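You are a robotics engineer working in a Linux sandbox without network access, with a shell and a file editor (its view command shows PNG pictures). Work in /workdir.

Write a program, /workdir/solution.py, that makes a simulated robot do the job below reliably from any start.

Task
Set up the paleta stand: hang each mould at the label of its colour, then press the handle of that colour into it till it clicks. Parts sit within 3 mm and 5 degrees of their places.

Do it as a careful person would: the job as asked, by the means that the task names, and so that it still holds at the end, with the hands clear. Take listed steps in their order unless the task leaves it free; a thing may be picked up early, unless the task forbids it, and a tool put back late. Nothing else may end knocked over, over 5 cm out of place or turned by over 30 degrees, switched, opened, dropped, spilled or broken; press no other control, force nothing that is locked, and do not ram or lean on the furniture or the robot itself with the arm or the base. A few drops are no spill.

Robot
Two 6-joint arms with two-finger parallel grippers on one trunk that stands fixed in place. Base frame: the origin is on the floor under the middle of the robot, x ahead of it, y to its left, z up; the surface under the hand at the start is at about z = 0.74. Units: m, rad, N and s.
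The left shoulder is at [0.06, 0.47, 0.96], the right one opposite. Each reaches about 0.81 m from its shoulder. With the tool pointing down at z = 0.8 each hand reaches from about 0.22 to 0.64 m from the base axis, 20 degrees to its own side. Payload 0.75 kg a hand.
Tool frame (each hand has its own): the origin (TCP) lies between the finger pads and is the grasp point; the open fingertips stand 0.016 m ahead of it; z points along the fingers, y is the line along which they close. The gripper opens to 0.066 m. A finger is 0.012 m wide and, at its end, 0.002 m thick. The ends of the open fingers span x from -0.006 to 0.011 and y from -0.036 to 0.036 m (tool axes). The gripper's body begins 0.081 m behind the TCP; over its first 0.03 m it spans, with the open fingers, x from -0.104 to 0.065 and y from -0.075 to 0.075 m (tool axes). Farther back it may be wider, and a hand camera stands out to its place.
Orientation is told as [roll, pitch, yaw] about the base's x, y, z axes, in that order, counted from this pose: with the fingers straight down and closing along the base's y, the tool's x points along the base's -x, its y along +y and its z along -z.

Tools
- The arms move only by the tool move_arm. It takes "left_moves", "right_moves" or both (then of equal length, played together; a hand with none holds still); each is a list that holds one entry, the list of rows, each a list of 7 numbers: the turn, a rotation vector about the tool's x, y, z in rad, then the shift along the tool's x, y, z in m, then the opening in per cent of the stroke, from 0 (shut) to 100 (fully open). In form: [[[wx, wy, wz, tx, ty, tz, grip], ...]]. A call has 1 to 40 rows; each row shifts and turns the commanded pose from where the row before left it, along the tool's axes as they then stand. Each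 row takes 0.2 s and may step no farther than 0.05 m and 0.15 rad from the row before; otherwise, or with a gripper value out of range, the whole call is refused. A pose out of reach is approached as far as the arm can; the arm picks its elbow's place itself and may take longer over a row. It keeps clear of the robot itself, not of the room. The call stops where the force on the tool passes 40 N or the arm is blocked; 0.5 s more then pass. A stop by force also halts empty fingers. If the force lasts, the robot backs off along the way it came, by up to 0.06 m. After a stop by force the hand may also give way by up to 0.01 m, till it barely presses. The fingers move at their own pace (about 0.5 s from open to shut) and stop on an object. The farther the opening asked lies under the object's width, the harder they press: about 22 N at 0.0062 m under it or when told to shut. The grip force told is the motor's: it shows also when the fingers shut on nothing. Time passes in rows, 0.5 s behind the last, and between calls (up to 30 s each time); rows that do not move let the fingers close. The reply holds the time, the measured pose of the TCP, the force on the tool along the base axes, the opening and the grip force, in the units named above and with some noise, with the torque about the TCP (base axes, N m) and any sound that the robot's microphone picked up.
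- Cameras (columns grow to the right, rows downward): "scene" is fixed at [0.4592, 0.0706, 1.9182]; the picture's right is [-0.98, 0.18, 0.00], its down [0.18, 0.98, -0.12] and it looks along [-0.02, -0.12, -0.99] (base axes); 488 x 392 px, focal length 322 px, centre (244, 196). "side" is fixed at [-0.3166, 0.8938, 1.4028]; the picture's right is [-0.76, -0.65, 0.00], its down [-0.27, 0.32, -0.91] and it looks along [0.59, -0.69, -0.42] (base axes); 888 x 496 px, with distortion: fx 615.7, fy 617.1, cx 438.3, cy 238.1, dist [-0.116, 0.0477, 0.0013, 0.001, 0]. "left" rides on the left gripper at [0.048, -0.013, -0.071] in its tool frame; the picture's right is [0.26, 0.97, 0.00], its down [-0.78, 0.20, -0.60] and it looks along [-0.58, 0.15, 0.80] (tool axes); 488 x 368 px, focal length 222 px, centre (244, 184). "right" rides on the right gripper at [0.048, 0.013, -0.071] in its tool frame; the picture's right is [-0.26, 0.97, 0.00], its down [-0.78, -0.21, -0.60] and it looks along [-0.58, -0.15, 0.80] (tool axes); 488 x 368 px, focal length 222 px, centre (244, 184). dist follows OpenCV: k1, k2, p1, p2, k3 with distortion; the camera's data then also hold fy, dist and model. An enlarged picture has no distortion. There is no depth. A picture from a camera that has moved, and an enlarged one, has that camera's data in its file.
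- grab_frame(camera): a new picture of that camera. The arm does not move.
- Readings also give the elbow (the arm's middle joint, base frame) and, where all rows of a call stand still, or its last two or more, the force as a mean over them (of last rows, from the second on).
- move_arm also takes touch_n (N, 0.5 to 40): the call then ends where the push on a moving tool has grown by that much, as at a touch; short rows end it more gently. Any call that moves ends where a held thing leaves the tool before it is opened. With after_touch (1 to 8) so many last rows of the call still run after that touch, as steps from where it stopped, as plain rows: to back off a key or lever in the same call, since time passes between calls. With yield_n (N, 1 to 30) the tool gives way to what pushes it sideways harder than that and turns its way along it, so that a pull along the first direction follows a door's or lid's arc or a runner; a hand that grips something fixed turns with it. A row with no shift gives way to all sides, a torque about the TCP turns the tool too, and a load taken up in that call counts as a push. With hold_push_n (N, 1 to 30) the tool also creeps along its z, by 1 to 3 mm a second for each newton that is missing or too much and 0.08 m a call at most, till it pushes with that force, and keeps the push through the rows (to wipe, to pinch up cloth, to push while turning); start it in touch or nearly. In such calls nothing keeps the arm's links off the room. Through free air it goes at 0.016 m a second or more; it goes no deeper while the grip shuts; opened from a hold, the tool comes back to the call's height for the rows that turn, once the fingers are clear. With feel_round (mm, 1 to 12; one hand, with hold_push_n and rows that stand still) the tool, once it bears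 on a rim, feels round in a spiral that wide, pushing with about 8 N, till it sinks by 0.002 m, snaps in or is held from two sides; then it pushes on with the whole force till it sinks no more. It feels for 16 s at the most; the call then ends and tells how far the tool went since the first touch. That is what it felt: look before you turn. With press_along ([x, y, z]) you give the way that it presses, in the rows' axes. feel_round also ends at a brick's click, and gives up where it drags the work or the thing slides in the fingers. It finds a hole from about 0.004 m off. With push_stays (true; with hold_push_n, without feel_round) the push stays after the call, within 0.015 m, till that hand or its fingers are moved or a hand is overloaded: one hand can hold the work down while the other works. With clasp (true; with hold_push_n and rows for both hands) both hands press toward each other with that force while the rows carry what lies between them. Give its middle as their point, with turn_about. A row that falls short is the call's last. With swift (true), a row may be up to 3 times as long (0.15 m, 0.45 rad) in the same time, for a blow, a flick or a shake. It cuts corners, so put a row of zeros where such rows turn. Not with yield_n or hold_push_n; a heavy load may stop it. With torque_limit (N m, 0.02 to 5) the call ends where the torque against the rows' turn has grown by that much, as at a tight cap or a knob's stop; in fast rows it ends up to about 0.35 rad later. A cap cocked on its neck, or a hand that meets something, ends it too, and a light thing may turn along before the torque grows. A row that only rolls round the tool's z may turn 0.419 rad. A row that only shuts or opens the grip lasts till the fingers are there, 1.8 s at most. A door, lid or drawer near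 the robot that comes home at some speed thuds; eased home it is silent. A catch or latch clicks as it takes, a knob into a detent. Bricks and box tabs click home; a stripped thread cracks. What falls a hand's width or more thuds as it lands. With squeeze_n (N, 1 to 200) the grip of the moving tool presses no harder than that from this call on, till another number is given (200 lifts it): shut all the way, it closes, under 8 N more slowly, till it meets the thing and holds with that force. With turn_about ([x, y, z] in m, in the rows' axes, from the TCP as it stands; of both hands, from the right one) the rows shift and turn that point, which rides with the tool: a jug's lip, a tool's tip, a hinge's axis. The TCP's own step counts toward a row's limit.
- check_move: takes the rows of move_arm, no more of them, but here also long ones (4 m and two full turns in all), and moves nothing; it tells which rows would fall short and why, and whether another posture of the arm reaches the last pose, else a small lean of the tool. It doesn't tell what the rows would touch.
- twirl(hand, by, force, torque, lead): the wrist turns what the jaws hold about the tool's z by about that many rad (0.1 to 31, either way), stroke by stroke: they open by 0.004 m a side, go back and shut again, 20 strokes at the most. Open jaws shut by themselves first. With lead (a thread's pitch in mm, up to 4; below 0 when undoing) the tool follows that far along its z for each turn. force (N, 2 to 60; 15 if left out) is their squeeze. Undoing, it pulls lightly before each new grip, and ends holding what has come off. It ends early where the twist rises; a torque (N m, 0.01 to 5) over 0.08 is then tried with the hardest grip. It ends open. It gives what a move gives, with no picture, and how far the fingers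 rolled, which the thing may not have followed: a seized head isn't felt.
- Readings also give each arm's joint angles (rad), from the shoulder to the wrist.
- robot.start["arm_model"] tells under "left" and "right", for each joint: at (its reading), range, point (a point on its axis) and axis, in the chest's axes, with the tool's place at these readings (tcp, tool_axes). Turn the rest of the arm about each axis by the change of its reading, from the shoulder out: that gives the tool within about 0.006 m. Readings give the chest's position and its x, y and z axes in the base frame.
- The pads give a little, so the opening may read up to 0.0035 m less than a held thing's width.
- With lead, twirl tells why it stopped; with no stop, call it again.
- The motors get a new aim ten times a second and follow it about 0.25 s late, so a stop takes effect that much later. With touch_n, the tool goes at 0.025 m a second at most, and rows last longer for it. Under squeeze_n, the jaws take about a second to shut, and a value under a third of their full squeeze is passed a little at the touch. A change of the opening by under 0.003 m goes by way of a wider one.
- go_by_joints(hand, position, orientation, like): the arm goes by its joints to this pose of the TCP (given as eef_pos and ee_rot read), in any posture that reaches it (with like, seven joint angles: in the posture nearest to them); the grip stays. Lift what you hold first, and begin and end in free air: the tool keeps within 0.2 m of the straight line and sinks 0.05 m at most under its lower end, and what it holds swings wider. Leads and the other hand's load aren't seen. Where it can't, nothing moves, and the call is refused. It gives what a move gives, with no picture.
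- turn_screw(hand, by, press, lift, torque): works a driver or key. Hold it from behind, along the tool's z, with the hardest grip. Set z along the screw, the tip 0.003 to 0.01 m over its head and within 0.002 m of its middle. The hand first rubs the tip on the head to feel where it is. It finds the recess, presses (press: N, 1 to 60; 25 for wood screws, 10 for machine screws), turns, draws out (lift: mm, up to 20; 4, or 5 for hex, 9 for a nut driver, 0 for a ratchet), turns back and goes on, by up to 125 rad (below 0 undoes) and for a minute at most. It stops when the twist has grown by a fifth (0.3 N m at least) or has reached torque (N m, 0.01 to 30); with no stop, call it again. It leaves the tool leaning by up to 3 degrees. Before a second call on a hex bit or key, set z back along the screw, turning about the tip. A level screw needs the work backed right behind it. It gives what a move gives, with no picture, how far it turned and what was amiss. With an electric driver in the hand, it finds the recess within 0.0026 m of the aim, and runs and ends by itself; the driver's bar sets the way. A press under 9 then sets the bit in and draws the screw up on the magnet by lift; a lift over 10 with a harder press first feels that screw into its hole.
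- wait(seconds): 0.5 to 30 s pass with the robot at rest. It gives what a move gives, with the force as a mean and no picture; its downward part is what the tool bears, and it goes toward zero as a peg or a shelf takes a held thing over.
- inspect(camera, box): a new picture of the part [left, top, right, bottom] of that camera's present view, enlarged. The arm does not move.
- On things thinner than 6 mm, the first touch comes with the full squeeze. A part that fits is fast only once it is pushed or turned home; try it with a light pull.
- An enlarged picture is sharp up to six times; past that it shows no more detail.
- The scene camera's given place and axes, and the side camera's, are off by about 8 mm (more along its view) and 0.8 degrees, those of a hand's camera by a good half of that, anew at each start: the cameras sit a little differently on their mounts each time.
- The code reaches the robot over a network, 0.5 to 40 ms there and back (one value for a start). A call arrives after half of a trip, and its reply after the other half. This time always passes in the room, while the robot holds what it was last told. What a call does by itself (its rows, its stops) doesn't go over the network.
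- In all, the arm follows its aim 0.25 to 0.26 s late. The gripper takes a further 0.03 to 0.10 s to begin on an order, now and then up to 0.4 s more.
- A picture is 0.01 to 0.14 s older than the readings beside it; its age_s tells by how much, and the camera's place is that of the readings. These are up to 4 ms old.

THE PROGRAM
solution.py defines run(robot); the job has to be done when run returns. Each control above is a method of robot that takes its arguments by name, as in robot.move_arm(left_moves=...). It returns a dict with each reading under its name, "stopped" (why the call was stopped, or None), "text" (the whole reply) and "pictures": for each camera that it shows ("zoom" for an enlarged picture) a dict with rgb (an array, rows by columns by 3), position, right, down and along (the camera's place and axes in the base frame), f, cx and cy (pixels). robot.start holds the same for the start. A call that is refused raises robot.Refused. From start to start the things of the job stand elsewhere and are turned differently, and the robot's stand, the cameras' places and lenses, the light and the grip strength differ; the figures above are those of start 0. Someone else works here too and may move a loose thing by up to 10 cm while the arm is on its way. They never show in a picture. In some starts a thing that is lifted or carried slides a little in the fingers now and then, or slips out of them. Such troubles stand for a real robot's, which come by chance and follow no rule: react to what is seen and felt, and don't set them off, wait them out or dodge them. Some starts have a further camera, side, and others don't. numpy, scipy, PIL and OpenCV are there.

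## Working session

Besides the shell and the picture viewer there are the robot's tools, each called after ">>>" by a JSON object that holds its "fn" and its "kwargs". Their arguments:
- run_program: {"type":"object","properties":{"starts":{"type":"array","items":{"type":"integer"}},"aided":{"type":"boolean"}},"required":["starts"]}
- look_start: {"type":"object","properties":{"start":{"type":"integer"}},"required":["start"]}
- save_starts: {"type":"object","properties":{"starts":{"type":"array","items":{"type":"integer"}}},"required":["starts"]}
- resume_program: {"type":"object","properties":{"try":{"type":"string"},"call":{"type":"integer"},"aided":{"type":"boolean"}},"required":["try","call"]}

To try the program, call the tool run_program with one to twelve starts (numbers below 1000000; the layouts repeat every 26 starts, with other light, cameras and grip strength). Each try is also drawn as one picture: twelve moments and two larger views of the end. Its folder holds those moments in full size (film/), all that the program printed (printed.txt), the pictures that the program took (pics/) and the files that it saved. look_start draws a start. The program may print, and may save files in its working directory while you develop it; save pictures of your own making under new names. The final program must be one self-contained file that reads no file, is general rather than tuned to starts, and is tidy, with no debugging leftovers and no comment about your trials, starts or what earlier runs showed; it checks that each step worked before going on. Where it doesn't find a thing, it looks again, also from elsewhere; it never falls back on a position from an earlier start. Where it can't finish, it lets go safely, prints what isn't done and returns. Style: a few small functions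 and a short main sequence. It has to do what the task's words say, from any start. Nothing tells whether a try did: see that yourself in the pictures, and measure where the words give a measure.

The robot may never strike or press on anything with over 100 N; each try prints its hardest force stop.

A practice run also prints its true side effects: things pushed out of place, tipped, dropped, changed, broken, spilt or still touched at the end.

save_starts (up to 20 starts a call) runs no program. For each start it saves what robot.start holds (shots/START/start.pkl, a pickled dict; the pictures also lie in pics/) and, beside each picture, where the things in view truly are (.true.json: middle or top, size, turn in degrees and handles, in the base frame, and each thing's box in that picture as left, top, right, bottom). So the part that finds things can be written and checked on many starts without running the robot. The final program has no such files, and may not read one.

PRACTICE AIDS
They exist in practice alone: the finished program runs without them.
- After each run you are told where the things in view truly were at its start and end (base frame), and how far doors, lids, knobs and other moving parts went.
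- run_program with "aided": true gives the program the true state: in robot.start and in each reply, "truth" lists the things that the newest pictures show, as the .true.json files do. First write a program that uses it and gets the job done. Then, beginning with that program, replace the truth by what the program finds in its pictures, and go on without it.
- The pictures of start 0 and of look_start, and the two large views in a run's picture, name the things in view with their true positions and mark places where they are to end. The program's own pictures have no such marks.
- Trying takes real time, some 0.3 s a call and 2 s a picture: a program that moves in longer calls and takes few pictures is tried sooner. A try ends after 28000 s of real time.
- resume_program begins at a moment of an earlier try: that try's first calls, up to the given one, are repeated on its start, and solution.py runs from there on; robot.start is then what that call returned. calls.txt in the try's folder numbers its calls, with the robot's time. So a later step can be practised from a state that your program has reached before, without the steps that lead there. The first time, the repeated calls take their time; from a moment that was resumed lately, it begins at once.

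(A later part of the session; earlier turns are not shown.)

```bash
cd /workdir/dev; cat d_kin.py e_plan.py
```

```text
# ---------------------------------------------------------------- kinematics

SHOULDER = {"left": np.array([0.06, 0.47, 0.96]), "right": np.array([0.06, -0.47, 0.96])}
KINK, UPPER, FOREARM, HAND = 0.05955, 0.3, 0.3, 0.1997
AXES = (2, 1, 1, 2, 1, 2)
LINKS = ((0, 0, 0), (0, 0, 0), (KINK, 0, UPPER), (0, 0, FOREARM), (0, 0, 0), (0, 0, 0))
LIMITS = np.array([[-2.95, -1.7, 0.36, -2.95, -1.73, -2.95], [2.95, 1.13, 3.0, 2.95, 2.1, 2.95]])
SENSE = {"left": np.array([-1, 1, 1, -1, 1, -1]), "right": np.ones(6)}
FINGERS_DOWN = np.diag([-1.0, 1.0, -1.0])
OPEN, LEAST_OUTREACH = 0.066, 0.125
SAG = np.array([0, 56, 15, 100, 50, 0])
FRICTION, LOADED_FRICTION = np.array([2.7, 12, 7, 2, 4, 2]), np.array([0, 20, 0, 60, 0, 0])


def spin(axis, angle):
    """Poses that turn about the x, y or z axis (0, 1, 2) by these angles."""
    i, j = (axis + 1) % 3, (axis + 2) % 3
    poses = np.tile(np.eye(4), np.shape(angle) + (1, 1))
    poses[..., i, i] = poses[..., j, j] = np.cos(angle)
    poses[..., j, i], poses[..., i, j] = np.sin(angle), -np.sin(angle)
    return poses


def chain(side, joints):
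    """The frame of each joint, then that of the tool."""
    frames = [shift(*SHOULDER[side])]
    for k, (axis, link) in enumerate(zip(AXES, LINKS)):
        frames.append(frames[-1] @ shift(*link) @ spin(axis, joints[..., k]))
    return frames[1:] + [frames[-1] @ shift(0, 0, HAND)]


def jacobian(side, joints, point):
    """Turn and shift of a point that rides on the tool, for a turn of each joint."""
    frames = chain(side, joints)
    return np.array([np.r_[f[:3, a], np.cross(f[:3, a], point - f[:3, 3])] for f, a in zip(frames, AXES)]).T


def postures(side, poses):
    """The joint angles for these tool poses, with the wrist bent one way and the other; nan if out of reach."""
    wrist = poses[..., :3, 3] - HAND * poses[..., :3, 2] - SHOULDER[side]
    upper, kink = np.hypot(KINK, UPPER), np.arctan2(KINK, UPPER)
    cosine = ((wrist ** 2).sum(-1) - upper ** 2 - FOREARM ** 2) / (2 * upper * FOREARM)
    bend = np.arccos(np.where(abs(cosine) <= 1, cosine, np.nan))
    lean = np.arctan2(norm(wrist[..., :2], axis=-1), wrist[..., 2])
    q1, q3 = np.arctan2(wrist[..., 1], wrist[..., 0]), bend + kink
    q2 = lean - np.arctan2(FOREARM * np.sin(bend), upper + FOREARM * cosine) - kink
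    w = spin(1, -q2 - q3) @ spin(2, -q1) @ poses
    return np.stack([np.stack([q1, q2, q3, np.arctan2(s * w[..., 1, 2], s * w[..., 0, 2]),
                               s * np.arccos(np.clip(w[..., 2, 2], -1, 1)),
                               np.arctan2(s * w[..., 2, 1], -s * w[..., 2, 0])], -1) for s in (1, -1)])


def outreach(joints):
    """How far the wrist is from the upright axis of the shoulder. Near that axis the force reading runs wild."""
    lean, bend = joints[..., 1], joints[..., 2]
    return KINK * np.cos(lean) + UPPER * np.sin(lean) + FOREARM * np.sin(lean + bend)


def slack(side, joints, way):
    """How far from their aims weight and friction leave the joints, when they have turned this way (1 or -1)."""
    frames = chain(side, joints)
    weight = frames[-1][:3, 3] - 0.11 * frames[-1][:3, 2]
    lever = -jacobian(side, joints, weight)[5]
    return (lever * SAG - way * (FRICTION + abs(lever) * LOADED_FRICTION)) * 0.001


def miss(a, b, upward=0.7):
    """One number for how far apart two poses are, in metres; their height counts by the share upward."""
    return norm(gap(a, b) * [0.05, 0.05, 0.05, 1, 1, upward])


class Trouble(Exception):
    """A step did not go as it should."""


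class Arm:
    """One arm. Its offsets (of the six joints, then of its base) turn what it reads into where it truly is."""

    def __init__(self, robot, side):
        self.robot, self.side, self.opening = robot, side, OPEN
        self.offsets, self.way, self.bias = np.zeros(9), np.ones(6), np.zeros((2, 6))
        self.load = self.grip = self.width = self.aim = None
        self.deliveries, self.in_step, self.clicked = 0, False, False
        self.read(robot.start)
        self.looked_from = self.joints
        self.told_mount = self.mount = inv(self.tool()) @ camera_pose(robot.start["pictures"][side])

    def told(self, name):
        return np.array(self.reply[f"{self.side}_{name}"])

    def read(self, reply):
        self.reply = reply
        self.clicked |= "snap" in reply.get("text", "")
        coarse = self.told("joint angles")[[0, 1, 3, 4, 5, 6]] * SENSE[self.side]
        axes = Rotation.from_euler("xyz", self.told("ee_rot")).as_matrix() @ FINGERS_DOWN
        fine = min(postures(self.side, frame(*axes.T, self.told("eef_pos"))), key=lambda joints: norm(joints - coarse))
        self.joints = fine if abs(fine - coarse).max() < 0.05 else coarse

    def picture(self):
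        return self.robot.grab_frame(camera=self.side)["pictures"][self.side]

    def frames(self, joints):
        return [shift(*self.offsets[6:]) @ f for f in chain(self.side, joints + self.offsets[:6])]

    def tool(self):
        return self.frames(self.joints)[-1]

    def camera(self):
        return self.tool() @ self.mount

    def fingers(self, tool):
        return [(shape, tool @ shift(*Y * side * self.told("opening") / 2)) for shape, side in zip(FINGERS, (1, -1))]

    def body(self):
        frames = self.frames(self.joints)
        return [(UPPER_ARM, frames[1]), (LOWER_ARM, frames[2]), (GRIPPER, frames[-1])]

    def motion(self, point):
        """How a change of the offsets moves a point that rides on the tool."""
        return np.c_[jacobian(self.side, self.joints + self.offsets[:6], point - self.offsets[6:]), np.eye(6)[:, 3:]]

    def correct(self, step):
        self.offsets += step

    def solve(self, poses):
        """Joint readings for these tool poses, with the wrist bent one way and the other; nan if there are none."""
        joints = postures(self.side, shift(*-self.offsets[6:]) @ poses) - self.offsets[:6]
        joints[~((joints > LIMITS[0]) & (joints < LIMITS[1])).all(-1)] = np.nan
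        return joints

    def at_ease(self):
        """The aims that hold the arm where it is without pressing on anything."""
        return self.joints - slack(self.side, self.joints, 0)

    def sync(self, joints):
        """Goes to joints close by, which makes the commanded pose known."""
        pose = chain(self.side, joints)[-1]
        self.read(self.robot.go_by_joints(
            hand=self.side, position=pose[:3, 3].tolist(), like=np.insert(joints * SENSE[self.side], 2, 0).tolist(),
            orientation=Rotation.from_matrix(pose[:3, :3] @ FINGERS_DOWN).as_euler("xyz").tolist()))
        self.aim, self.in_step = joints, True
        self.check_stop()

    def check_stop(self):
        if self.reply["stopped"]:
            self.aim, self.in_step = self.joints, False
            raise Trouble(f"the {self.side} arm was stopped: {self.reply['stopped']}")

    def rows(self, aim):
        """The rows that take the joints' aims straight to these."""
        for count in itertools.count(1 + int(abs(aim - self.aim).max() / 0.2)):
            poses = chain(self.side, np.linspace(self.aim, aim, count + 1))[-1]
            steps = np.array([gap(np.eye(4), step) for step in inv(poses[:-1]) @ poses[1:]])
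            if norm(steps[:, :3], axis=1).max() < 0.149 and norm(steps[:, 3:], axis=1).max() < 0.049:
                self.aim = aim
                return [[*step, 100 * self.opening / OPEN] for step in steps.tolist()]

    def send(self, aims):
        """Moves the joints' aims through these."""
        rows = [row for aim in aims for row in self.rows(aim)]
        for first in range(0, len(rows), 40):
            self.read(self.robot.move_arm(**{f"{self.side}_moves": [rows[first:first + 40]]}))
            self.check_stop()
            astray = first + 40 >= len(rows) and abs(self.joints - self.aim).max() > 0.5
            if astray or "as far as the arm can" in self.reply["text"]:
                self.sync(self.at_ease())
                raise Trouble(f"the {self.side} arm fell short")

    def set_opening(self, opening):
        self.opening = min(opening, OPEN)
        self.send([self.aim])

    def follow(self, path):
        """Moves the joints through a path, aiming past it by what weight and friction will take."""
        aims, last = [], self.joints
        for joints in path:
            self.way = np.where(abs(joints - last) > 0.0015, np.sign(joints - last), self.way)
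            aims.append(joints - slack(self.side, joints, self.way) - np.where(self.way > 0, *self.bias))
            last = joints
        self.send(aims)

    def swing(self, path):
        """Follows a long path, at whose end the friction is no longer what it was."""
        if not self.in_step:
            self.sync(self.at_ease())
        self.bias *= 0
        self.follow(path)

    def line(self, goal, step=0.015):
        """Joint readings along the straight way to this tool pose."""
        start = self.tool()
        whole = gap(start, goal)
        count = 1 + int(max(norm(whole[:3]) / 0.1, norm(whole[3:]) / step))
        poses = np.array([nudged(start, whole * (k + 1) / count) for k in range(count)])
        path = self.solve(poses)[int(self.joints[4] + self.offsets[4] < 0)]
        if not abs(np.diff([self.joints, *path], axis=0)).max() < 0.8:
            raise Trouble(f"the {self.side} arm has no straight way")
        return path

    def creep(self, goal):
        """Goes straight to a tool pose, bit by bit so as to stop early where something is in the way."""
        for joints in self.line(goal, 0.013):
            aim, start = self.frames(joints)[-1], self.tool()
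            self.follow([joints])
            if gap(self.tool(), aim)[3:] * [1, 1, 0.65] @ unit(gap(start, aim)[3:]) > 7 * MM:
                raise Trouble(f"something is in the {self.side} hand's way")
            error = np.clip(self.joints - joints, -0.012, 0.012)
            self.bias = np.clip(self.bias + 0.7 * error * [self.way > 0, self.way < 0], -0.015, 0.015)

    def glide(self, goal, within, upward):
        """Creeps to a tool pose, and corrects till it is within that distance of it."""
        stops = []
        for _ in range(3):
            self.creep(goal)
            stops.append(self.tool())
            if miss(stops[-1], goal, upward) < within:
                return
        if miss(stops[-1], goal, 1) > 3.5 * MM and max(miss(stops[0], stop, 1) for stop in stops) < 1.5 * MM:
            raise Trouble(f"something holds the {self.side} hand back")

    def feel_down(self, force):
        """Presses straight down, feeling round for the way in."""
        self.read(self.robot.move_arm(**{f"{self.side}_moves": [[[0] * 6 + [100 * self.opening / OPEN]] * 2]},
                                      hold_push_n=force, feel_round=5, press_along=(-self.tool()[2, :3]).tolist()))
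        self.aim, self.in_step = self.joints, False

    def shift_by(self, vector, step=0.015):
        self.follow(self.line(shift(*vector) @ self.tool(), step))


# ---------------------------------------------------------------- planning

def hand_points():
    """Points on the shut gripper, the way each goes as it opens, and the room each needs."""
    finger = np.vstack([skin(FINGER[0], 7 * MM), skin(FINGER[1], 18 * MM)])
    body = np.vstack([skin(solid, 32 * MM) for solid in GRIPPER_BODY])
    points = np.vstack([finger, finger * [1, -1, 1], body])
    opens = np.outer(np.repeat([0.5, -0.5, 0], [len(finger), len(finger), len(body)]), Y)
    return points, opens, 0.05 * norm(points - FINGERTIP, axis=1)


HAND_POINTS, HAND_OPENS, HAND_ROOM = hand_points()
PART_POINTS = {shape: np.vstack([skin(solid, 12 * MM) for solid in shape.solids]) for shape in (MOULD, HANDLE)}
HALF_TURN = turn(Z * np.pi)
BACK, OVER_SEAT, OVER_REST, ARM_RADIUS = 0.04, 0.08, 0.035, 0.047


def distance(points, obstacles, far=0.06):
    """Each point's distance from the nearest obstacle (shape, pose), up to far."""
    flat = points.reshape(-1, 3)
    least, (x, y, z) = np.full(len(flat), far), flat.T.copy()
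    for shape, pose in obstacles:
        corners = apply(pose, shape.corners)
        low, high = corners.min(0) - far, corners.max(0) + far
        near = np.flatnonzero((z < high[2]) & (x > low[0]) & (x < high[0]) & (y > low[1]) & (y < high[1]))
        if len(near):
            least[near] = np.minimum(least[near], shape.distance(apply(inv(pose), flat[near])))
    return least.reshape(points.shape[:-1])


def room(arm, joints, opening, obstacles, far, load=np.zeros((0, 3))):
    """How far the hand, the forearm and a load (points in the tool's frame) stay clear, for each row of joints."""
    frames = arm.frames(joints)
    elbow, wrist, tool = frames[2][:, None, :3, 3], frames[3][:, None, :3, 3], frames[-1]
    spine = np.concatenate([wrist + (elbow - wrist) * np.arange(0, 1, 0.12)[:, None],
                            wrist + tool[:, None, :3, 2] * [[0.03], [0.06]]], axis=1)
    hand = apply(tool, HAND_POINTS + HAND_OPENS * np.reshape(opening, (-1, 1, 1)))
    return np.min([(distance(points, obstacles, far + np.max(size)) - size).min(1, initial=far)
                   for points, size in ((hand, HAND_ROOM), (spine, ARM_RADIUS), (apply(tool, load), 0))], 0)


Grasps = collections.namedtuple("Grasps", "poses widths marks")


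def grasps(shape, pinches):
    """Tool poses in a part's frame that pinch it, with the width between the fingers and a mark for each."""
    rows = []
    for point, across, width, mark, bites in pinches:
        ahead = Z if across is not Z else X
        for angle, flip, bite in itertools.product(rad(np.arange(-180, 180, 7.5)), (1, -1), bites):
            along = -ahead * np.cos(angle) + np.cross(across, ahead) * np.sin(angle)
            pose = frame(np.cross(flip * across, along), flip * across, along, np.array(point) * MM)
            rows.append((pose @ shift(*(Z * bite * MM - FINGERTIP)), width * MM, mark + 0.25 * min(bite, 9)))
    poses, widths, marks = map(np.array, zip(*rows))
    hand = HAND_POINTS + HAND_OPENS * np.minimum(widths + 10 * MM, OPEN)[:, None, None]
    backed = np.array([apply(poses @ shift(0, 0, -back), hand) for back in (0, 0.012, 0.025)])
    free = (distance(backed, [(shape, np.eye(4))], 0.01) - HAND_ROOM / 2).min((0, 2)) > 1.5 * MM
    return Grasps(poses[free], widths[free], marks[free])


GRASPS = {
    MOULD: grasps(MOULD, [((0, 0, -11), X, 56, 0, (0, 3, 6, 9)), ((0, 0, -11), Y, 31, 0, (6,)),
                          ((15, 0, -11), Y, 31, 0, (6,)), ((-15, 0, -11), Y, 31, 0, (6,)),
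                          ((0, 0, -50), X, 46, -1, (3,)), ((0, 0, -50), Y, 21, -1, (3,))]),
    HANDLE: grasps(HANDLE, [((0, 0, 36), X, 24, 0, (3, 5, 7, 10)), ((0, 0, 35), Y, 9.4, 0, (5, 10)),
                            ((0, 0, -26), X, 14, -1.5, (3, 6)), ((0, 0, -26), Y, 4.3, -2, (6,)),
                            ((0, 0, -48), X, 14, -3, (3,)), ((0, 0, -48), Y, 4.3, -3.5, (6,)),
                            ((0, 0, 0), X, 56, -2.5, (3,)), ((0, 0, 0), Y, 31, -3, (3,)),
                            ((19, 0, -1.5), Z, 9, -3, (4,)), ((-19, 0, -1.5), Z, 9, -3, (4,))]),
}


def lying(shape, axis, degrees):
    """The shape's pose when it lies on the table under the origin, tipped about its x or y axis."""
    pose = turn(axis * rad(degrees))
    return shift(*-apply(pose, shape.centre)[:2], TABLE - apply(pose, shape.corners)[:, 2].min()) @ pose


RESTS = {MOULD: [lying(MOULD, X, 83.8), lying(MOULD, Y, 84)],
         HANDLE: [lying(HANDLE, X, 105), lying(HANDLE, Y, 111), lying(HANDLE, Y, 68)]}


def way_out(part, obstacles):
    """The shift, as steep as may be, that takes a part clear of all else without rubbing on it."""
    points = apply(part.pose, PART_POINTS[part.shape])
    best, lengths = (-np.inf, Z * 0.1), np.arange(0, 0.121, 0.005)
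    in_a_hole = part.pose[2, 2] > 0.9 and distance(points, obstacles).min() < -7 * MM
    for rise, bearing in [(90, 0), *itertools.product(() if in_a_hole else (70, 45, 20), range(0, 360, 30))]:
        way = apply(turn(Z * rad(bearing)) @ turn(-Y * rad(rise)), X)
        moved = points + way * lengths[:, None, None]
        clear = distance(moved, obstacles).min(1)
        free = distance(moved + Z * 0.06, obstacles).min(1) > 0.012
        for end in np.flatnonzero((clear > 0.012) & free & (lengths >= OVER_REST))[:1]:
            rubbing = np.minimum(clear[:end] - np.minimum(clear[0], 0) - 0.1 * lengths[:end], 0).min()
            best = max(best, (rubbing + rise * 0.05 * MM, way * lengths[end]), key=lambda item: item[0])
    return best[1]


def reach(arm, tools, lift):
    """A mark for how easily the arm comes along its fingers to each tool pose and shifts it by lift; and the joints."""
    joints = arm.solve(np.stack([tools @ shift(0, 0, -BACK), tools @ shift(0, 0, -BACK / 2), tools,
                                 shift(*lift / 2) @ tools, shift(*lift) @ tools], axis=1))
    with np.errstate(invalid="ignore"):
        wrist = abs(joints[..., 4]).min(2)
        spare = np.minimum(joints - LIMITS[0] - [0, 0, 0.2, 0, 0, 0], LIMITS[1] - joints).min((2, 3))
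        marks = 8 * np.minimum(wrist - 0.5, 0) + 12 * np.minimum(spare - 0.25, 0) + 100 * np.minimum(spare - 0.045, 0)
        marks += 20 * np.minimum(outreach(joints).min(2) - 0.2, 0)
        smooth = (wrist > 0.25) & (abs(np.diff(joints, axis=2)).max((2, 3)) < 0.7)
        marks[~(smooth & (spare > 0) & (outreach(joints).min(2) > LEAST_OUTREACH))] = -np.inf
    bend, each = marks.argmax(0), np.arange(len(tools))
    return marks[bend, each], joints[bend, each]


def rate(arm, tools, openings, lift, obstacles, marks=0):
    """Adds to the marks how safely the arm works at each of these tool poses (-inf: not at all)."""
    marks, clear = marks + np.zeros(len(tools)), np.full(len(tools), 5.0)
    able = np.flatnonzero(np.isfinite(marks))
    ease, joints = reach(arm, tools[able], lift)
    marks[able] += ease
    for stroke in (2, 0, 1, 3, 4):
        left = np.isfinite(ease) & (clear[able] > -1.5)
        if left.any():
            k = able[left]
            clear[k] = np.minimum(clear[k], room(arm, joints[left, stroke], openings[k].clip(0, OPEN), obstacles, 5 * MM) / MM)
    return np.where(clear > -1.5, marks + 0.7 * (clear - 5) + 4 * np.minimum(clear - 1.5, 0), -np.inf)


def sight_mark(arm, tools):
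    """The camera sees best when it looks down."""
    return -3 * np.maximum(np.arccos(-(tools @ arm.mount)[:, 2, 2].clip(-1, 1)) - 0.9, 0)


def rate_pick(arm, part, held, obstacles):
    tools = part.pose @ held.poses
    return rate(arm, tools, held.widths + 9 * MM, way_out(part, obstacles), obstacles, sight_mark(arm, tools) / 2)


def rate_seat(arm, world, part, held):
    """The marks of these grasps for putting the part on its seat, one way round and the other."""
    by_top = apply(held.poses, FINGERTIP)[:, 2] > (-0.025 if part.shape is MOULD else 0.015)
    marks = []
    for seat in (world.seat(part), world.seat(part) @ HALF_TURN):
        tools = seat @ held.poses
        own = np.where(by_top, held.marks - np.arccos(-tools[:, 2, 2].clip(-1, 1)) + sight_mark(arm, tools), -np.inf)
        marks.append(rate(arm, tools, held.widths + 6 * MM, Z * OVER_SEAT, world.obstacles(part), own))
    return np.array(marks)


def rest_places(world, part, stances, around, count=12000):
    """Free places to lay a part down, anywhere or near a given one, and the number of the stance in each."""
    spots = world.chance.uniform([world.front, -0.6, -np.pi], [0.7, 0.45, np.pi], (count, 3))
    if around is not None:
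        spots[::3, :2] = world.chance.normal(around[:2, 3], 0.04, spots[::3, :2].shape)
    numbers = world.chance.integers(len(stances), size=count)
    places = spin(2, spots[:, 2]) @ stances[numbers]
    places[:, :2, 3] += spots[:, :2]
    points = apply(places, PART_POINTS[part.shape][::4])
    points[..., 2] = TABLE + 0.015
    free = (distance(points, world.obstacles(part)[1:], 0.02).min(1) > 0.018) & world.on_table(points, 0.025).all(1)
    return places[free], numbers[free]


def off_table(held, stances):
    """For each stance and grasp, whether the hand stays off the table."""
    hands = apply(stances[:, None] @ held.poses, HAND_POINTS + HAND_OPENS * held.widths[:, None, None])
    return (hands[..., 2] - HAND_ROOM).min(2) > TABLE - 2 * MM


def both_ways(stances):
    return np.array([stance @ way for stance in stances for way in (np.eye(4), HALF_TURN)])


def tilted_rests(shape, held):
    """The lowest stances in which a part in an awkward grasp can be put on the table, to tip over by itself."""
    stances = both_ways([lying(shape, axis, degrees) for axis in (X, Y) for degrees in range(0, 181, 10)])
    free = off_table(held, shift(0, 0, -4 * MM) @ stances)[:, 0]
    return stances[np.argsort(apply(stances, shape.centre)[:, 2] - free)[:3]]


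def draw_grasps(world, held, marks, stances, numbers):
    """For each of these stances (by number) a grasp that keeps the hand off the table, drawn by its mark."""
    odds = np.exp(marks / 3) * off_table(held, stances) + 1e-30
    drawn = np.zeros(len(numbers), int)
    for number, row in enumerate(odds):
        drawn[numbers == number] = world.chance.choice(len(row), (numbers == number).sum(), p=row / row.sum())
    return drawn, np.where(odds[numbers, drawn] > 2e-30, marks[drawn], -np.inf)


def best_rest(arm, world, part, held, marks, stances):
    """Where the arm best lays the part down, to be taken from there to its seat: mark, grasp's number, place."""
    usual, obstacles, best = GRASPS[part.shape], world.obstacles(part), (-np.inf, 0, None)
    onward = {other: rate_seat(other, world, part, usual).max(0) for other in world.arms}
    for effort in range(12):
        places, numbers = rest_places(world, part, stances, best[2] if best[0] > -30 else None)
        k, total = draw_grasps(world, held, marks, stances, numbers)
        total = rate(arm, places @ held.poses[k], held.widths[k] + 6 * MM, Z * OVER_REST, obstacles, total)
        after = -40 - 20 * norm(places[:, :2, 3] - [0.4, 0], axis=1)
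        for other, _ in itertools.product(world.arms, range(2)):
            j, then = draw_grasps(world, usual, onward[other], stances, numbers)
            then[total + then < best[0]] = -np.inf
            tools = places @ usual.poses[j]
            then = np.where(np.isfinite(total), then + sight_mark(other, tools) / 2, -np.inf)
            after = np.maximum(after, rate(other, tools, usual.widths[j] + 9 * MM, Z * OVER_REST, obstacles, then))
        n = (total + after).argmax()
        best = max(best, (total[n] + after[n], k[n], places[n]), key=lambda item: item[0])
        if best[0] > marks.max() - 2 * effort:
            break
    return best


Plan = collections.namedtuple("Plan", "mark arm grasp width rest pick_mark")


def plan(world, part, direct=True):
    """The best way to take the part toward its seat: straight there, or by a place where it is laid down."""
    usual, plans = GRASPS[part.shape], []
    picks = {arm: rate_pick(arm, part, usual, world.obstacles(part)) for arm in world.arms}
    for arm, marks in picks.items():
        total = marks + rate_seat(arm, world, part, usual).max(0) - (0 if direct else np.inf)
        k = total.argmax()
        plans.append(Plan(total[k], arm, usual.poses[k], usual.widths[k], None, marks[k]))
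    for arm, marks in sorted(picks.items(), key=lambda item: -item[1].max()):
        if marks.max() - 5 > max(way.mark for way in plans):
            mark, k, rest = best_rest(arm, world, part, usual, marks + usual.marks, both_ways(RESTS[part.shape]))
            plans.append(Plan(mark - 6, arm, usual.poses[k], usual.widths[k], rest, marks[k]))
    return max(plans, key=lambda way: way.mark)
```

```bash
cd /workdir/dev; cat f_world.py g_find.py z_log.py rw.py
```

```text
# ---------------------------------------------------------------- the table and what is on it

class Thing:
    """A shape with its colour and, once it has been seen, its pose."""

    def __init__(self, shape, colour=None, name=""):
        self.shape, self.colour, self.name = shape, colour, name
        self.pose = self.carrier = None
        self.seen_close, self.troubles, self.picks = False, 0, 0

    def middle(self):
        return self.pose @ shift(*self.shape.centre)

    def camera(self):
        return self.pose

    def motion(self, point):
        return lever(self.middle()[:3, 3], point)

    def correct(self, step):
        if self.pose is not None:
            self.pose = nudged(self.middle(), step) @ shift(*-self.shape.centre)


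class World:
    """The arms, the scene camera and the things, with one covariance for all that is unsure about them."""

    def __init__(self, robot):
        self.robot, self.arms, self.chance = robot, [Arm(robot, side) for side in SHOULDER], np.random.default_rng(0)
        self.stand, self.holder = Thing(STAND, None, "stand"), Thing(HOLDER, None, "holder")
        self.board, self.leaflet = Thing(BOARD, None, "board"), Thing(LEAFLET, "white", "leaflet")
        self.moulds = {colour: Thing(MOULD, colour, f"{colour} mould") for colour in COLOURS}
        self.handles = {colour: Thing(HANDLE, colour, f"{colour} handle") for colour in COLOURS}
        self.parts = [*self.moulds.values(), *self.handles.values()]
        self.things = [self.leaflet, self.stand, self.holder, self.board, *self.parts]
        self.task, self.overview = self.stand, None
        self.eye = Thing(Shape([block(-1, 1, -1, 1, -1, 1)]))
        owners = [*self.arms, self.eye, *self.things]
        ends = np.cumsum([0] + [9 if owner in self.arms else 6 for owner in owners])
        self.span = {owner: slice(a, b) for owner, a, b in zip(owners, ends, ends[1:])}
        self.doubt = np.zeros((ends[-1], ends[-1]))
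        for arm in self.arms:
            self.loosen(arm, np.diag(np.r_[rad([1, 1.2, 1.2, 2.5, 2.5, 2.5]), [3 * MM] * 3] ** 2))
        self.eye.pose = camera_pose(robot.start["pictures"]["scene"])
        self.loosen(self.eye, spread(0.6, (6, 6, 14), self.eye.pose))
        self.set_table(0.3, -0.62)

    def set_table(self, front, right):
        """Takes the table's edges; a wall may stand at its right end and a loaded table at its left."""
        self.front, self.right, self.left = front, right, right + TABLE_LENGTH
        top = TABLE / MM
        self.fixed = [(Shape([solid], spacing=1), np.eye(4)) for solid in (
            block(0, 1200, -900, 900, 600, top - 2), block(-300, 187, -630, 630, 700, 835),
            block(-60, 165, 365, 575, 830, 850), block(-60, 165, -575, -365, 830, 850),
            block(-20, 135, 400, 540, 830, 1010), block(-20, 135, -540, -400, 830, 1010),
            block(-220, -90, -60, 60, 830, 2000), block(-500, 1200, -1000, right / MM - 15, 0, 2000),
            block(200, 1200, self.left / MM + 20, 1200, 600, top + 55))]

    def on_table(self, points, margin):
        x, y = points[..., 0], points[..., 1]
        return (x > self.front + margin) & (y > self.right + margin) & (y < self.left - margin)

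    def placed(self, but=None):
        """Shapes and poses of the things that stand somewhere, all but one."""
        return [(t.shape, t.pose) for t in self.things if t is not but and t.pose is not None]

    def obstacles(self, but=None):
        return self.fixed + self.placed(but)

    def seat(self, part):
        """Where a part belongs: a mould in its slot, a handle on its mould."""
        mould = self.moulds[part.colour]
        return mould.pose if part is not mould and mould.carrier else self.stand.pose @ SEATS[part.colour]

    def in_seat(self, part):
        return self.stand.pose is not None and min(
            miss(part.pose @ way, self.seat(part)) for way in (np.eye(4), HALF_TURN)) < 3.5 * MM

    def riders(self, thing):
        return [part for part in self.parts if part.carrier is thing]

    def fasten(self, part):
        """Takes a part to be in its seat, so that it goes wherever the stand goes."""
        part.carrier = self.stand
        self.place(part, self.stand.pose @ SEATS[part.colour], spread(0.6, (0.5, 0.5, 0.3), self.stand.pose), self.stand)

    def loosen(self, owner, doubt):
        """Adds to the doubt about an arm or a thing, and about all that this thing carries."""
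        effect = np.eye(len(self.doubt))[:, self.span[owner]]
        for rider in self.riders(owner):
            effect[self.span[rider]] = owner.motion(rider.middle()[:3, 3])
        self.doubt += effect @ doubt @ effect.T

    def place(self, thing, pose, doubt, by=None):
        """Gives a thing a new pose, which has that doubt of its own and shares the doubt of what it is placed by."""
        thing.pose = pose
        mixing = np.eye(len(self.doubt))
        mixing[self.span[thing]] = 0
        if by is not None:
            mixing[self.span[thing], self.span[by]] = by.motion(thing.middle()[:3, 3])
        self.doubt = mixing @ self.doubt @ mixing.T
        self.doubt[self.span[thing], self.span[thing]] += doubt
        for rider in self.riders(thing):
            self.fasten(rider)

    def forget(self, thing):
        for lost in (thing, *self.riders(thing)):
            lost.pose, lost.seen_close = None, False
        thing.carrier = None

    def relation(self, eye, thing):
        """How all that is unsure shifts a thing as one camera sees it."""
        rows = np.zeros((6, len(self.doubt)))
        rows[:, self.span[thing]], rows[:, self.span[eye]] = np.eye(6), -eye.motion(thing.middle()[:3, 3])
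        return rows

    def aim_view(self, view, eye, but=None):
        """Puts the view at its camera's place, with all that may hide a thing from it."""
        view.pose, view.hiders = eye.camera(), self.placed(but)
        for arm in self.arms if eye is self.eye else [eye]:
            view.hiders += arm.fingers(arm.tool()) + (arm.body() if eye is self.eye else [])
            if arm.load not in (None, but):
                view.hiders.append((arm.load.shape, arm.tool() @ arm.grip))

    def compare(self, eye, view, thing, starts=60):
        """Fits a thing in a view, as far from its pose as the doubts allow."""
        self.aim_view(view, eye, thing)
        rows = self.relation(eye, thing)
        return fit(view, thing.shape, thing.colour, thing.pose, rows @ self.doubt @ rows.T, starts)

    def accept(self, eye, thing, found):
        """Takes a fit as true: the cameras and the things share out the error as their doubts say."""
        rows, seen = self.relation(eye, thing), inv(eye.camera()) @ found.pose
        doubt = rows @ self.doubt @ rows.T
        gain = self.doubt @ rows.T @ inv(doubt)
        step = gain @ gap(thing.middle(), found.pose @ shift(*thing.shape.centre))
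        self.doubt -= gain @ (doubt - found.doubt) @ gain.T
        for owner, span in self.span.items():
            owner.correct(step[span])
        thing.pose = eye.camera() @ seen


# ---------------------------------------------------------------- finding things

def upright(height, axis=X, degrees=0):
    return shift(0, 0, TABLE + height * MM) @ turn(axis * rad(degrees))


FLAT, FIRM, LEANING = spread((0.05, 0.05, 5), (10, 10, 0.2)), spread((1.5, 1.5, 6), (6, 6, 1.5)), spread(8, (6, 6, 5))
STANCES = {
    **{shape: [(upright(0), FLAT)] for shape in (STAND, HOLDER, BOARD)},
    LEAFLET: [(upright(10, X, 59), spread((1, 1, 4), (15, 15, 3)))],
    MOULD: [*((pose, FIRM) for pose in (*RESTS[MOULD], upright(88), upright(0, X, 180), upright(25.5, X, 90))),
            (upright(19, X, 90), LEANING)],
    HANDLE: [*((pose, FIRM) for pose in (*RESTS[HANDLE], lying(HANDLE, X, 78), upright(85.5))),
             *((pose, LEANING) for pose in (lying(HANDLE, X, 90), lying(HANDLE, X, 105), lying(HANDLE, Y, 90), upright(66),
                                            upright(66, X, 15), upright(66, Y, 15)))],
}


def paint(canvas, view, points, value, warp=lambda pixels: pixels):
    if (apply(inv(view.pose), points)[:, 2] > 0).any():
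        pixels = warp(view.project(points)).clip(-4000, 4000)
        cv2.fillConvexPoly(canvas, cv2.convexHull((pixels * 16).astype(np.int32)), value, shift=4)


def evidence(world, view, thing, colour):
    """For each pixel: up to 1 where a colour shows that nothing else explains, -1 where it is plainly absent."""
    unsure = 0.85 * np.max([view.mask(other) for other in COLOURS], 0) * (colour == "teal") - 1
    for shape, pose in view.hiders:
        for solid in shape.solids:
            if apply(pose, solid)[:, 2].max() > TABLE + 0.015:
                paint(unsure, view, apply(pose, solid), -0.15)
    explained = np.zeros(unsure.shape, np.uint8)
    others = [(t, t.pose) for t in world.things if thing not in (t, t.carrier) and t.pose is not None]
    for other, pose in others + [(arm.load, arm.tool() @ arm.grip) for arm in world.arms if arm.load]:
        alike = other.colour == colour or other is world.leaflet or (other is world.stand and colour == "white")
        for points in other.shape.solids if alike else [p for p, tint in other.shape.outlines if tint == colour]:
            paint(explained, view, apply(pose, points), 1)
    return np.where(cv2.dilate(explained, np.ones((5, 5))), np.float32(-0.15), np.maximum(2 * view.mask(colour) - 1, unsure))


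def patches(world, view, image, radius, count=6):
    """The places over the table round which the most evidence lies, at most one within that radius."""
    xs, ys = np.arange(world.front, 0.95, 0.002), np.arange(world.right, world.left - 0.04, 0.002)
    points = np.stack(np.broadcast_arrays(xs[:, None], ys, TABLE + 0.03), -1)
    pixels = view.project(points)
    density = cv2.GaussianBlur(sample(image, pixels).clip(0) * view.inside(pixels), (0, 0), 0.3 * radius / 0.002)
    spots, least = [], max(0.01, 0.05 * density.max())
    while density.max() > least and len(spots) < count:
        spots.append(points.reshape(-1, 3)[density.argmax()])
        density[norm(points - spots[-1], axis=2) < 0.9 * radius] = 0
    return spots


def layers(world, thing, colour):
    """The faces and solids of a thing that show a colour (1), and those that may hide it (0), in painting order."""
    faces = [(points, 1) for points, tint in thing.shape.outlines if tint == colour]
    if not faces:
        return [(solid, 1) for solid in thing.shape.solids]
    above = [(solid, 0) for solid in thing.shape.solids if solid[:, 2].max() > faces[0][0][0, 2] + MM]
    riders = [(apply(SEATS[part.colour], solid), 1) for part in world.riders(thing) if part.colour == colour
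              for solid in part.shape.solids if solid[:, 2].min() > -0.03]
    return faces + above + riders


def stencil(view, painted, pose, warp):
    """Where a thing in this pose shows a colour (1), with a fringe in which it should not (below 0)."""
    canvas = np.zeros((69, 69), np.float32)
    for points, value in painted:
        paint(canvas, view, apply(pose, points), value, warp)
    return 1.4 * canvas - 0.4 * cv2.dilate(canvas, np.ones((5, 5)))


def candidates(world, view, thing, count=16):
    """The stances (pose and doubt), among all there are, in which a thing's colours best match the picture."""
    shape, ranked = thing.shape, []
    colours = [thing.colour] if thing.colour else [tint for _, tint in shape.outlines if tint not in (None, "white")]
    images = {colour: evidence(world, view, thing, colour) for colour in colours}
    for spot in patches(world, view, np.max(list(images.values()), 0), shape.radius):
        middle = view.project(spot)
        scale = 28 * norm(spot - view.pose[:3, 3]) / view.f / shape.radius
        warp = np.c_[np.eye(2) * scale, 54 - middle * scale]
        crops = {colour: cv2.warpAffine(cv2.blur(image, (int(1 / scale) + 1,) * 2), warp, (109, 109), borderValue=-0.15)
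                 for colour, image in images.items()}
        for stance, doubt in STANCES[shape]:
            found = []
            for angle in rad(np.arange(0, 360, 7.5)):
                pose = turn(Z * angle) @ stance
                centre = apply(pose, shape.centre)
                pose = shift(*view.on_level(middle, centre[2]) - centre) @ pose
                scores = sum(cv2.matchTemplate(crop, stencil(
                    view, layers(world, thing, colour), pose, lambda pixels: (pixels - middle) * scale + 34), cv2.TM_CCORR)
                    for colour, crop in crops.items())
                _, score, _, corner = cv2.minMaxLoc(scores)
                there = view.on_level(middle + (np.array(corner) - 20) / scale, centre[2])
                found.append((score, shift(*there - apply(pose, shape.centre)) @ pose, doubt))
            ranked += [f for k, f in enumerate(found) if f[0] > max(found[k - 1][0], found[(k + 1) % len(found)][0], 0)]
    return [item[1:] for item in sorted(ranked, key=lambda item: -item[0])[:count]]


def merit(world, thing, found):
    """Counts outline that was found, less what is missing and how far a part would float or be sunk."""
    astray = 0
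    if thing.shape in PART_POINTS:
        points = apply(found.pose, PART_POINTS[thing.shape])
        clear = distance(points, [item for item in world.obstacles() if item[0] not in PART_POINTS])
        stick = (PART_POINTS[thing.shape][:, 2] < -6 * MM) & (thing.shape is HANDLE)
        afloat = clear[stick].min() if stick.any() and found.pose[2, 2] > 0.8 else clear.min()
        astray = max(afloat, -2 * clear[~stick].min(), TABLE - points[:, 2].min(), 3 * MM)
    return found.score() - astray / MM


def detect(world, eye, view, thing):
    """Looks for a thing all over a view. Gives the best fit's merit, the fit and the stance that it started from."""
    def attempt(pose, doubt, starts):
        world.place(thing, pose, doubt)
        found = world.compare(eye, view, thing, starts)
        thing.correct(gap(thing.middle(), found.pose @ shift(*thing.shape.centre)) * [0, 0, 1, 1, 1, 0])
        return merit(world, thing, found) + 0.06 * found.found * (doubt is FIRM), found, (thing.pose, doubt)

    doubt, poses = world.doubt.copy(), [t.pose for t in world.things]
    world.aim_view(view, eye, thing)
    stances = candidates(world, view, thing)
    if thing in world.parts and world.stand.pose is not None and (thing.shape is MOULD or world.moulds[thing.colour].carrier):
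        stances.append((world.seat(thing), spread(4, 3)))
    tries = sorted((attempt(*stance, 24) for stance in stances), key=lambda t: -t[0])
    tries += [attempt(*stance, 60) for _, _, stance in tries[:3]]
    world.doubt = doubt
    for other, pose in zip(world.things, poses):
        other.pose = pose
    return max(tries, key=lambda t: t[0], default=(-np.inf, None, None))


def track(world, eye, view, thing):
    """Fits a thing where it is thought to be or, if that is plainly better, as if it had been nudged from there."""
    here, doubt = world.compare(eye, view, thing), world.doubt.copy()
    if here.share() < 0.85 and here.due > 20 and not thing.carrier:
        world.loosen(thing, spread(8, (6, 6, 2)) if thing in world.parts else FLAT)
        if eye in world.arms:
            world.loosen(eye, np.diag(np.repeat([0, 3 * MM], [6, 3]) ** 2))
        nudged_fit = world.compare(eye, view, thing)
        if nudged_fit.share() > here.share() + 0.08 and nudged_fit.score() > here.score() + 6:
            return nudged_fit
        world.doubt = doubt
    return here


def locate(world, eye, view, thing):
    """Confirms a thing's pose in a view, or finds the thing anew, or forgets a pose that is plainly wrong.

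    A part in its seat is given up only if it is plainly seen elsewhere. Tells whether the thing was seen.
    """
    here = None if thing.pose is None else track(world, eye, view, thing)
    enough = 0.45 if thing.carrier else 0.6 if thing.seen_close and eye is world.eye else 0.8
    if here is None or (here.due > 20 and here.share() < enough):
        mark, found, stance = detect(world, eye, view, thing)
        needed = 10 if here is None else max(merit(world, thing, here), 25 * bool(thing.carrier)) + 15
        plain = mark > needed and found.share() > (0.72 if thing.colour == "white" else 0.62)
        if plain and not (thing.carrier and norm(gap(thing.pose, found.pose)[3:]) < 0.02):
            thing.carrier, thing.seen_close, here = None, False, found
            world.place(thing, *stance)
    if here is not None and here.share() > 0.5 and here.found > 12:
        world.accept(eye, thing, here)
        if thing.shape is MOULD and not thing.carrier and world.in_seat(thing):
            world.fasten(thing)
        return True
    if here is not None and here.share() < 0.4 and here.due > 30 and not thing.carrier:
        world.forget(thing)
    return False


import pickle,time,traceback,sys,builtins
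np.set_printoptions(precision=1,suppress=True,linewidth=200)
def dg(v): return np.r_[np.degrees(v[:3]),v[3:]*1000].round(1)
LOG=[];TXT=[];STATE={}
def say(*a): TXT.append(' '.join(map(str,a)))
def print(*a,**k):
    say('!!',*a);builtins.print('L%d'%len(LOG),*[str(x)[:90] for x in a],**k);STATE['n']=STATE.get('n',0)+1
    if STATE['n']>=10 and isinstance(a[0],Exception): raise RuntimeError('too many')
def ab(t): return ''.join(w[0] for w in t.name.split()) if ' ' in t.name else t.name[:2]
FITS=[]
_compare=World.compare
def compare(self,eye,view,thing,starts=60):
    f=_compare(self,eye,view,thing,starts)
    if not STATE.get('det') and f.due>20: FITS.append('%s:%d/%d'%(ab(thing),f.found,f.due))
    return f
World.compare=compare
_detect=detect
def detect(world,eye,view,thing):
    STATE['det']=1
    try: r=_detect(world,eye,view,thing)
    finally: STATE['det']=0
    FITS.append('[%s %s]'%(ab(thing),'%d/%d m%d'%(r[1].found,r[1].due,r[0]) if r[1] else '-'));return r
_check=check_load
def check_load(arm,world,view):
    g=arm.grip;f=_check(arm,world,view);FITS.append('load:%d/%d d%s'%(f.found,f.due,dg(gap(g,inv(arm.tool())@f.pose))));return f
def rel(world,arm,truth):
    T={t['name']:t for t in truth};out=''
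    p=arm.load or world.task
    if p.shape not in PART_POINTS or world.stand.pose is None: return ''
    t=T.get(p.name.replace(' ',' paleta '));s=T.get('paleta stand')
    P=arm.tool()@arm.grip if arm.load else p.pose
    if t is None or P is None: return ''
    c=apply(P,p.shape.centre);e=(c-t['centre'])*1000
    out='E%s tilt %.0f/%.0f'%(e.round(0),np.degrees(np.arccos(np.clip(P[2,2],-1,1))),t['tilt'])
    if s is not None and arm.load: out+=' rel%s'%(e-(world.stand.middle()[:3,3]-s['centre'])*1000).round(0)
    return out
def snapshot(world,pic,pose,arm=None,truth=None):
    LOG.append(dict(truth=truth,pic={**pic,'rgb':cv2.imencode('.jpg',pic['rgb'],[1,97,cv2.IMWRITE_JPEG_SAMPLING_FACTOR,cv2.IMWRITE_JPEG_SAMPLING_FACTOR_444])[1]},cam=pose,poses={t.name:t.pose for t in world.things},doubt=world.doubt.astype('f4'),table=(world.front,world.right),
      side=arm and arm.side,tool=arm and arm.tool(),load=arm and arm.load and arm.load.name,grip=arm and arm.grip,opening=arm and float(arm.told('opening')),joints=arm and arm.joints,offsets=arm and arm.offsets.copy(),mount=arm and arm.mount))
_look=look
def look(arm,world,target=None,picture=None):
    if len(LOG)>260: raise RuntimeError('too long')
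    reply={} if picture else arm.robot.grab_frame(camera=arm.side);p=picture or reply['pictures'][arm.side];before=arm.tool();t0=time.process_time();FITS.clear()
    try: return _look(arm,world,target,p)
    finally:
        snapshot(world,p,arm.camera(),arm,reply.get("truth"))
        say('L%d'%(len(LOG)-1),arm.side[0],'t%.0f'%arm.reply['time_s'],'d',dg(gap(before,arm.tool())),*FITS,rel(world,arm,reply.get('truth',[])),'%.1fs'%(time.process_time()-t0));FITS.clear()
_overview=overview
def overview(robot,p): STATE['ov']=_overview(robot,p);return STATE['ov']
_survey=survey
def survey(world):
    FITS.clear();_survey(world);snapshot(world,STATE['ov'],world.eye.pose);say('L%d'%(len(LOG)-1),'SURVEY',*FITS);FITS.clear()
_examine=examine
def examine(world,thing):
    try: _examine(world,thing)
    finally:
        if FITS: say('  examined',ab(thing),*FITS);FITS.clear()
_follow=Arm.follow
def follow(self,path):
    q0=self.joints
    try: _follow(self,path)
    finally:
        e=gap(self.frames(path[-1])[-1],self.tool())
        say('     mv %s %3.0f err'%(self.side[0],1000*norm(gap(self.frames(q0)[-1],self.tool())[3:])),dg(e),'q',np.round(self.joints,2).tolist() if abs(q0-self.joints).max()>.3 else '','F',self.told('ft_force'),'o%.1f'%(self.told('opening')*1000),*[l[:150] for l in self.reply['text'].split('\n') if not l.startswith(('left','right','chest','time','head','stops so'))])
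Arm.follow=follow
def desc(G,wd): return 'w%d p%d'%(wd*1000,np.degrees(np.arccos(np.clip(-G[2,2],-1,1))))+('^' if G[2,0]>0 else 'v')
_pick=pick
def pick(world,part,way):
    s='%s %s%.0f %s%s'%(ab(part),way.arm.side[0],way.mark,desc(way.grasp,way.width),'' if way.rest is None else '>');say('## pick',s,part.middle()[:3,3]*1000);STATE.setdefault('steps',[]).append(s.split()[0]+s.split()[1]+s[-1].strip('^v'))
    _pick(world,part,way)
def wrap(name):
    f=globals()[name]
    def g(*a,**k):
        say('##',name);return f(*a,**k)
    globals()[name]=g
for n in ('hang','press','lay_down','let_go','recover','peek'): wrap(n)
_run=run
def run(robot):
    t0=time.time()
    try: _run(robot)
    except Exception: say(traceback.format_exc());builtins.print(traceback.format_exc()[-300:])
    builtins.print(' '.join(STATE.get('steps',[])),'| looks',len(LOG),'cpu %.0f real %.0f'%(time.process_time(),time.time()-t0))
    open('log.txt','w').write('\n'.join(TXT));pickle.dump(LOG,open('log.pkl','wb'))
from lib import use
use('a_geom','b_shapes','c_fit','d_kin','e_plan','f_world','g_survey','g_find','h_act','i_main','dbg')
class Rb: pass
def loadlog(run): return pickle.load(open(sorted(glob.glob(f'/workdir/runs/*{run}/log.pkl'))[-1],'rb'))
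def picture(r): return {**r['pic'],'rgb':cv2.imdecode(r['pic']['rgb'],1)}
def restore(L,n):
    rb=Rb();rb.start=pickle.load(open('/workdir/shots/0/start.pkl','rb'));w=World(rb);r=L[n]
    w.set_table(*r['table']);w.doubt=r['doubt'].astype(float)
    for t in w.things: t.pose=r['poses'][t.name]
    if w.stand.pose is not None:
      for p in w.parts:
        if p.pose is not None and norm(p.pose[:3,3]-(w.stand.pose@SEATS[p.colour])[:3,3])<.004: p.carrier=w.stand
    for a in w.arms:
        q=[x for x in L[:n+1] if x['side']==a.side][-1]
        a.offsets,a.mount,a.grip,a.joints=q['offsets'].copy(),q['mount'],q['grip'],q['joints']
        a.reply=dict(a.reply);a.reply[a.side+'_opening']=q['opening'];a.opening=q['opening'];a.width=q['opening']+.001;a.looked_from=a.joints
        if q is r: a.load=next((t for t in w.things if t.name==r['load']),None);arm=a
        else: a.joints=PARKED[a.side]
    w.eye.pose=[x for x in L[:n+1] if x['side'] is None][-1]['cam']
    return w,(arm if r['side'] else w.eye),View(picture(r),r['cam'])
```

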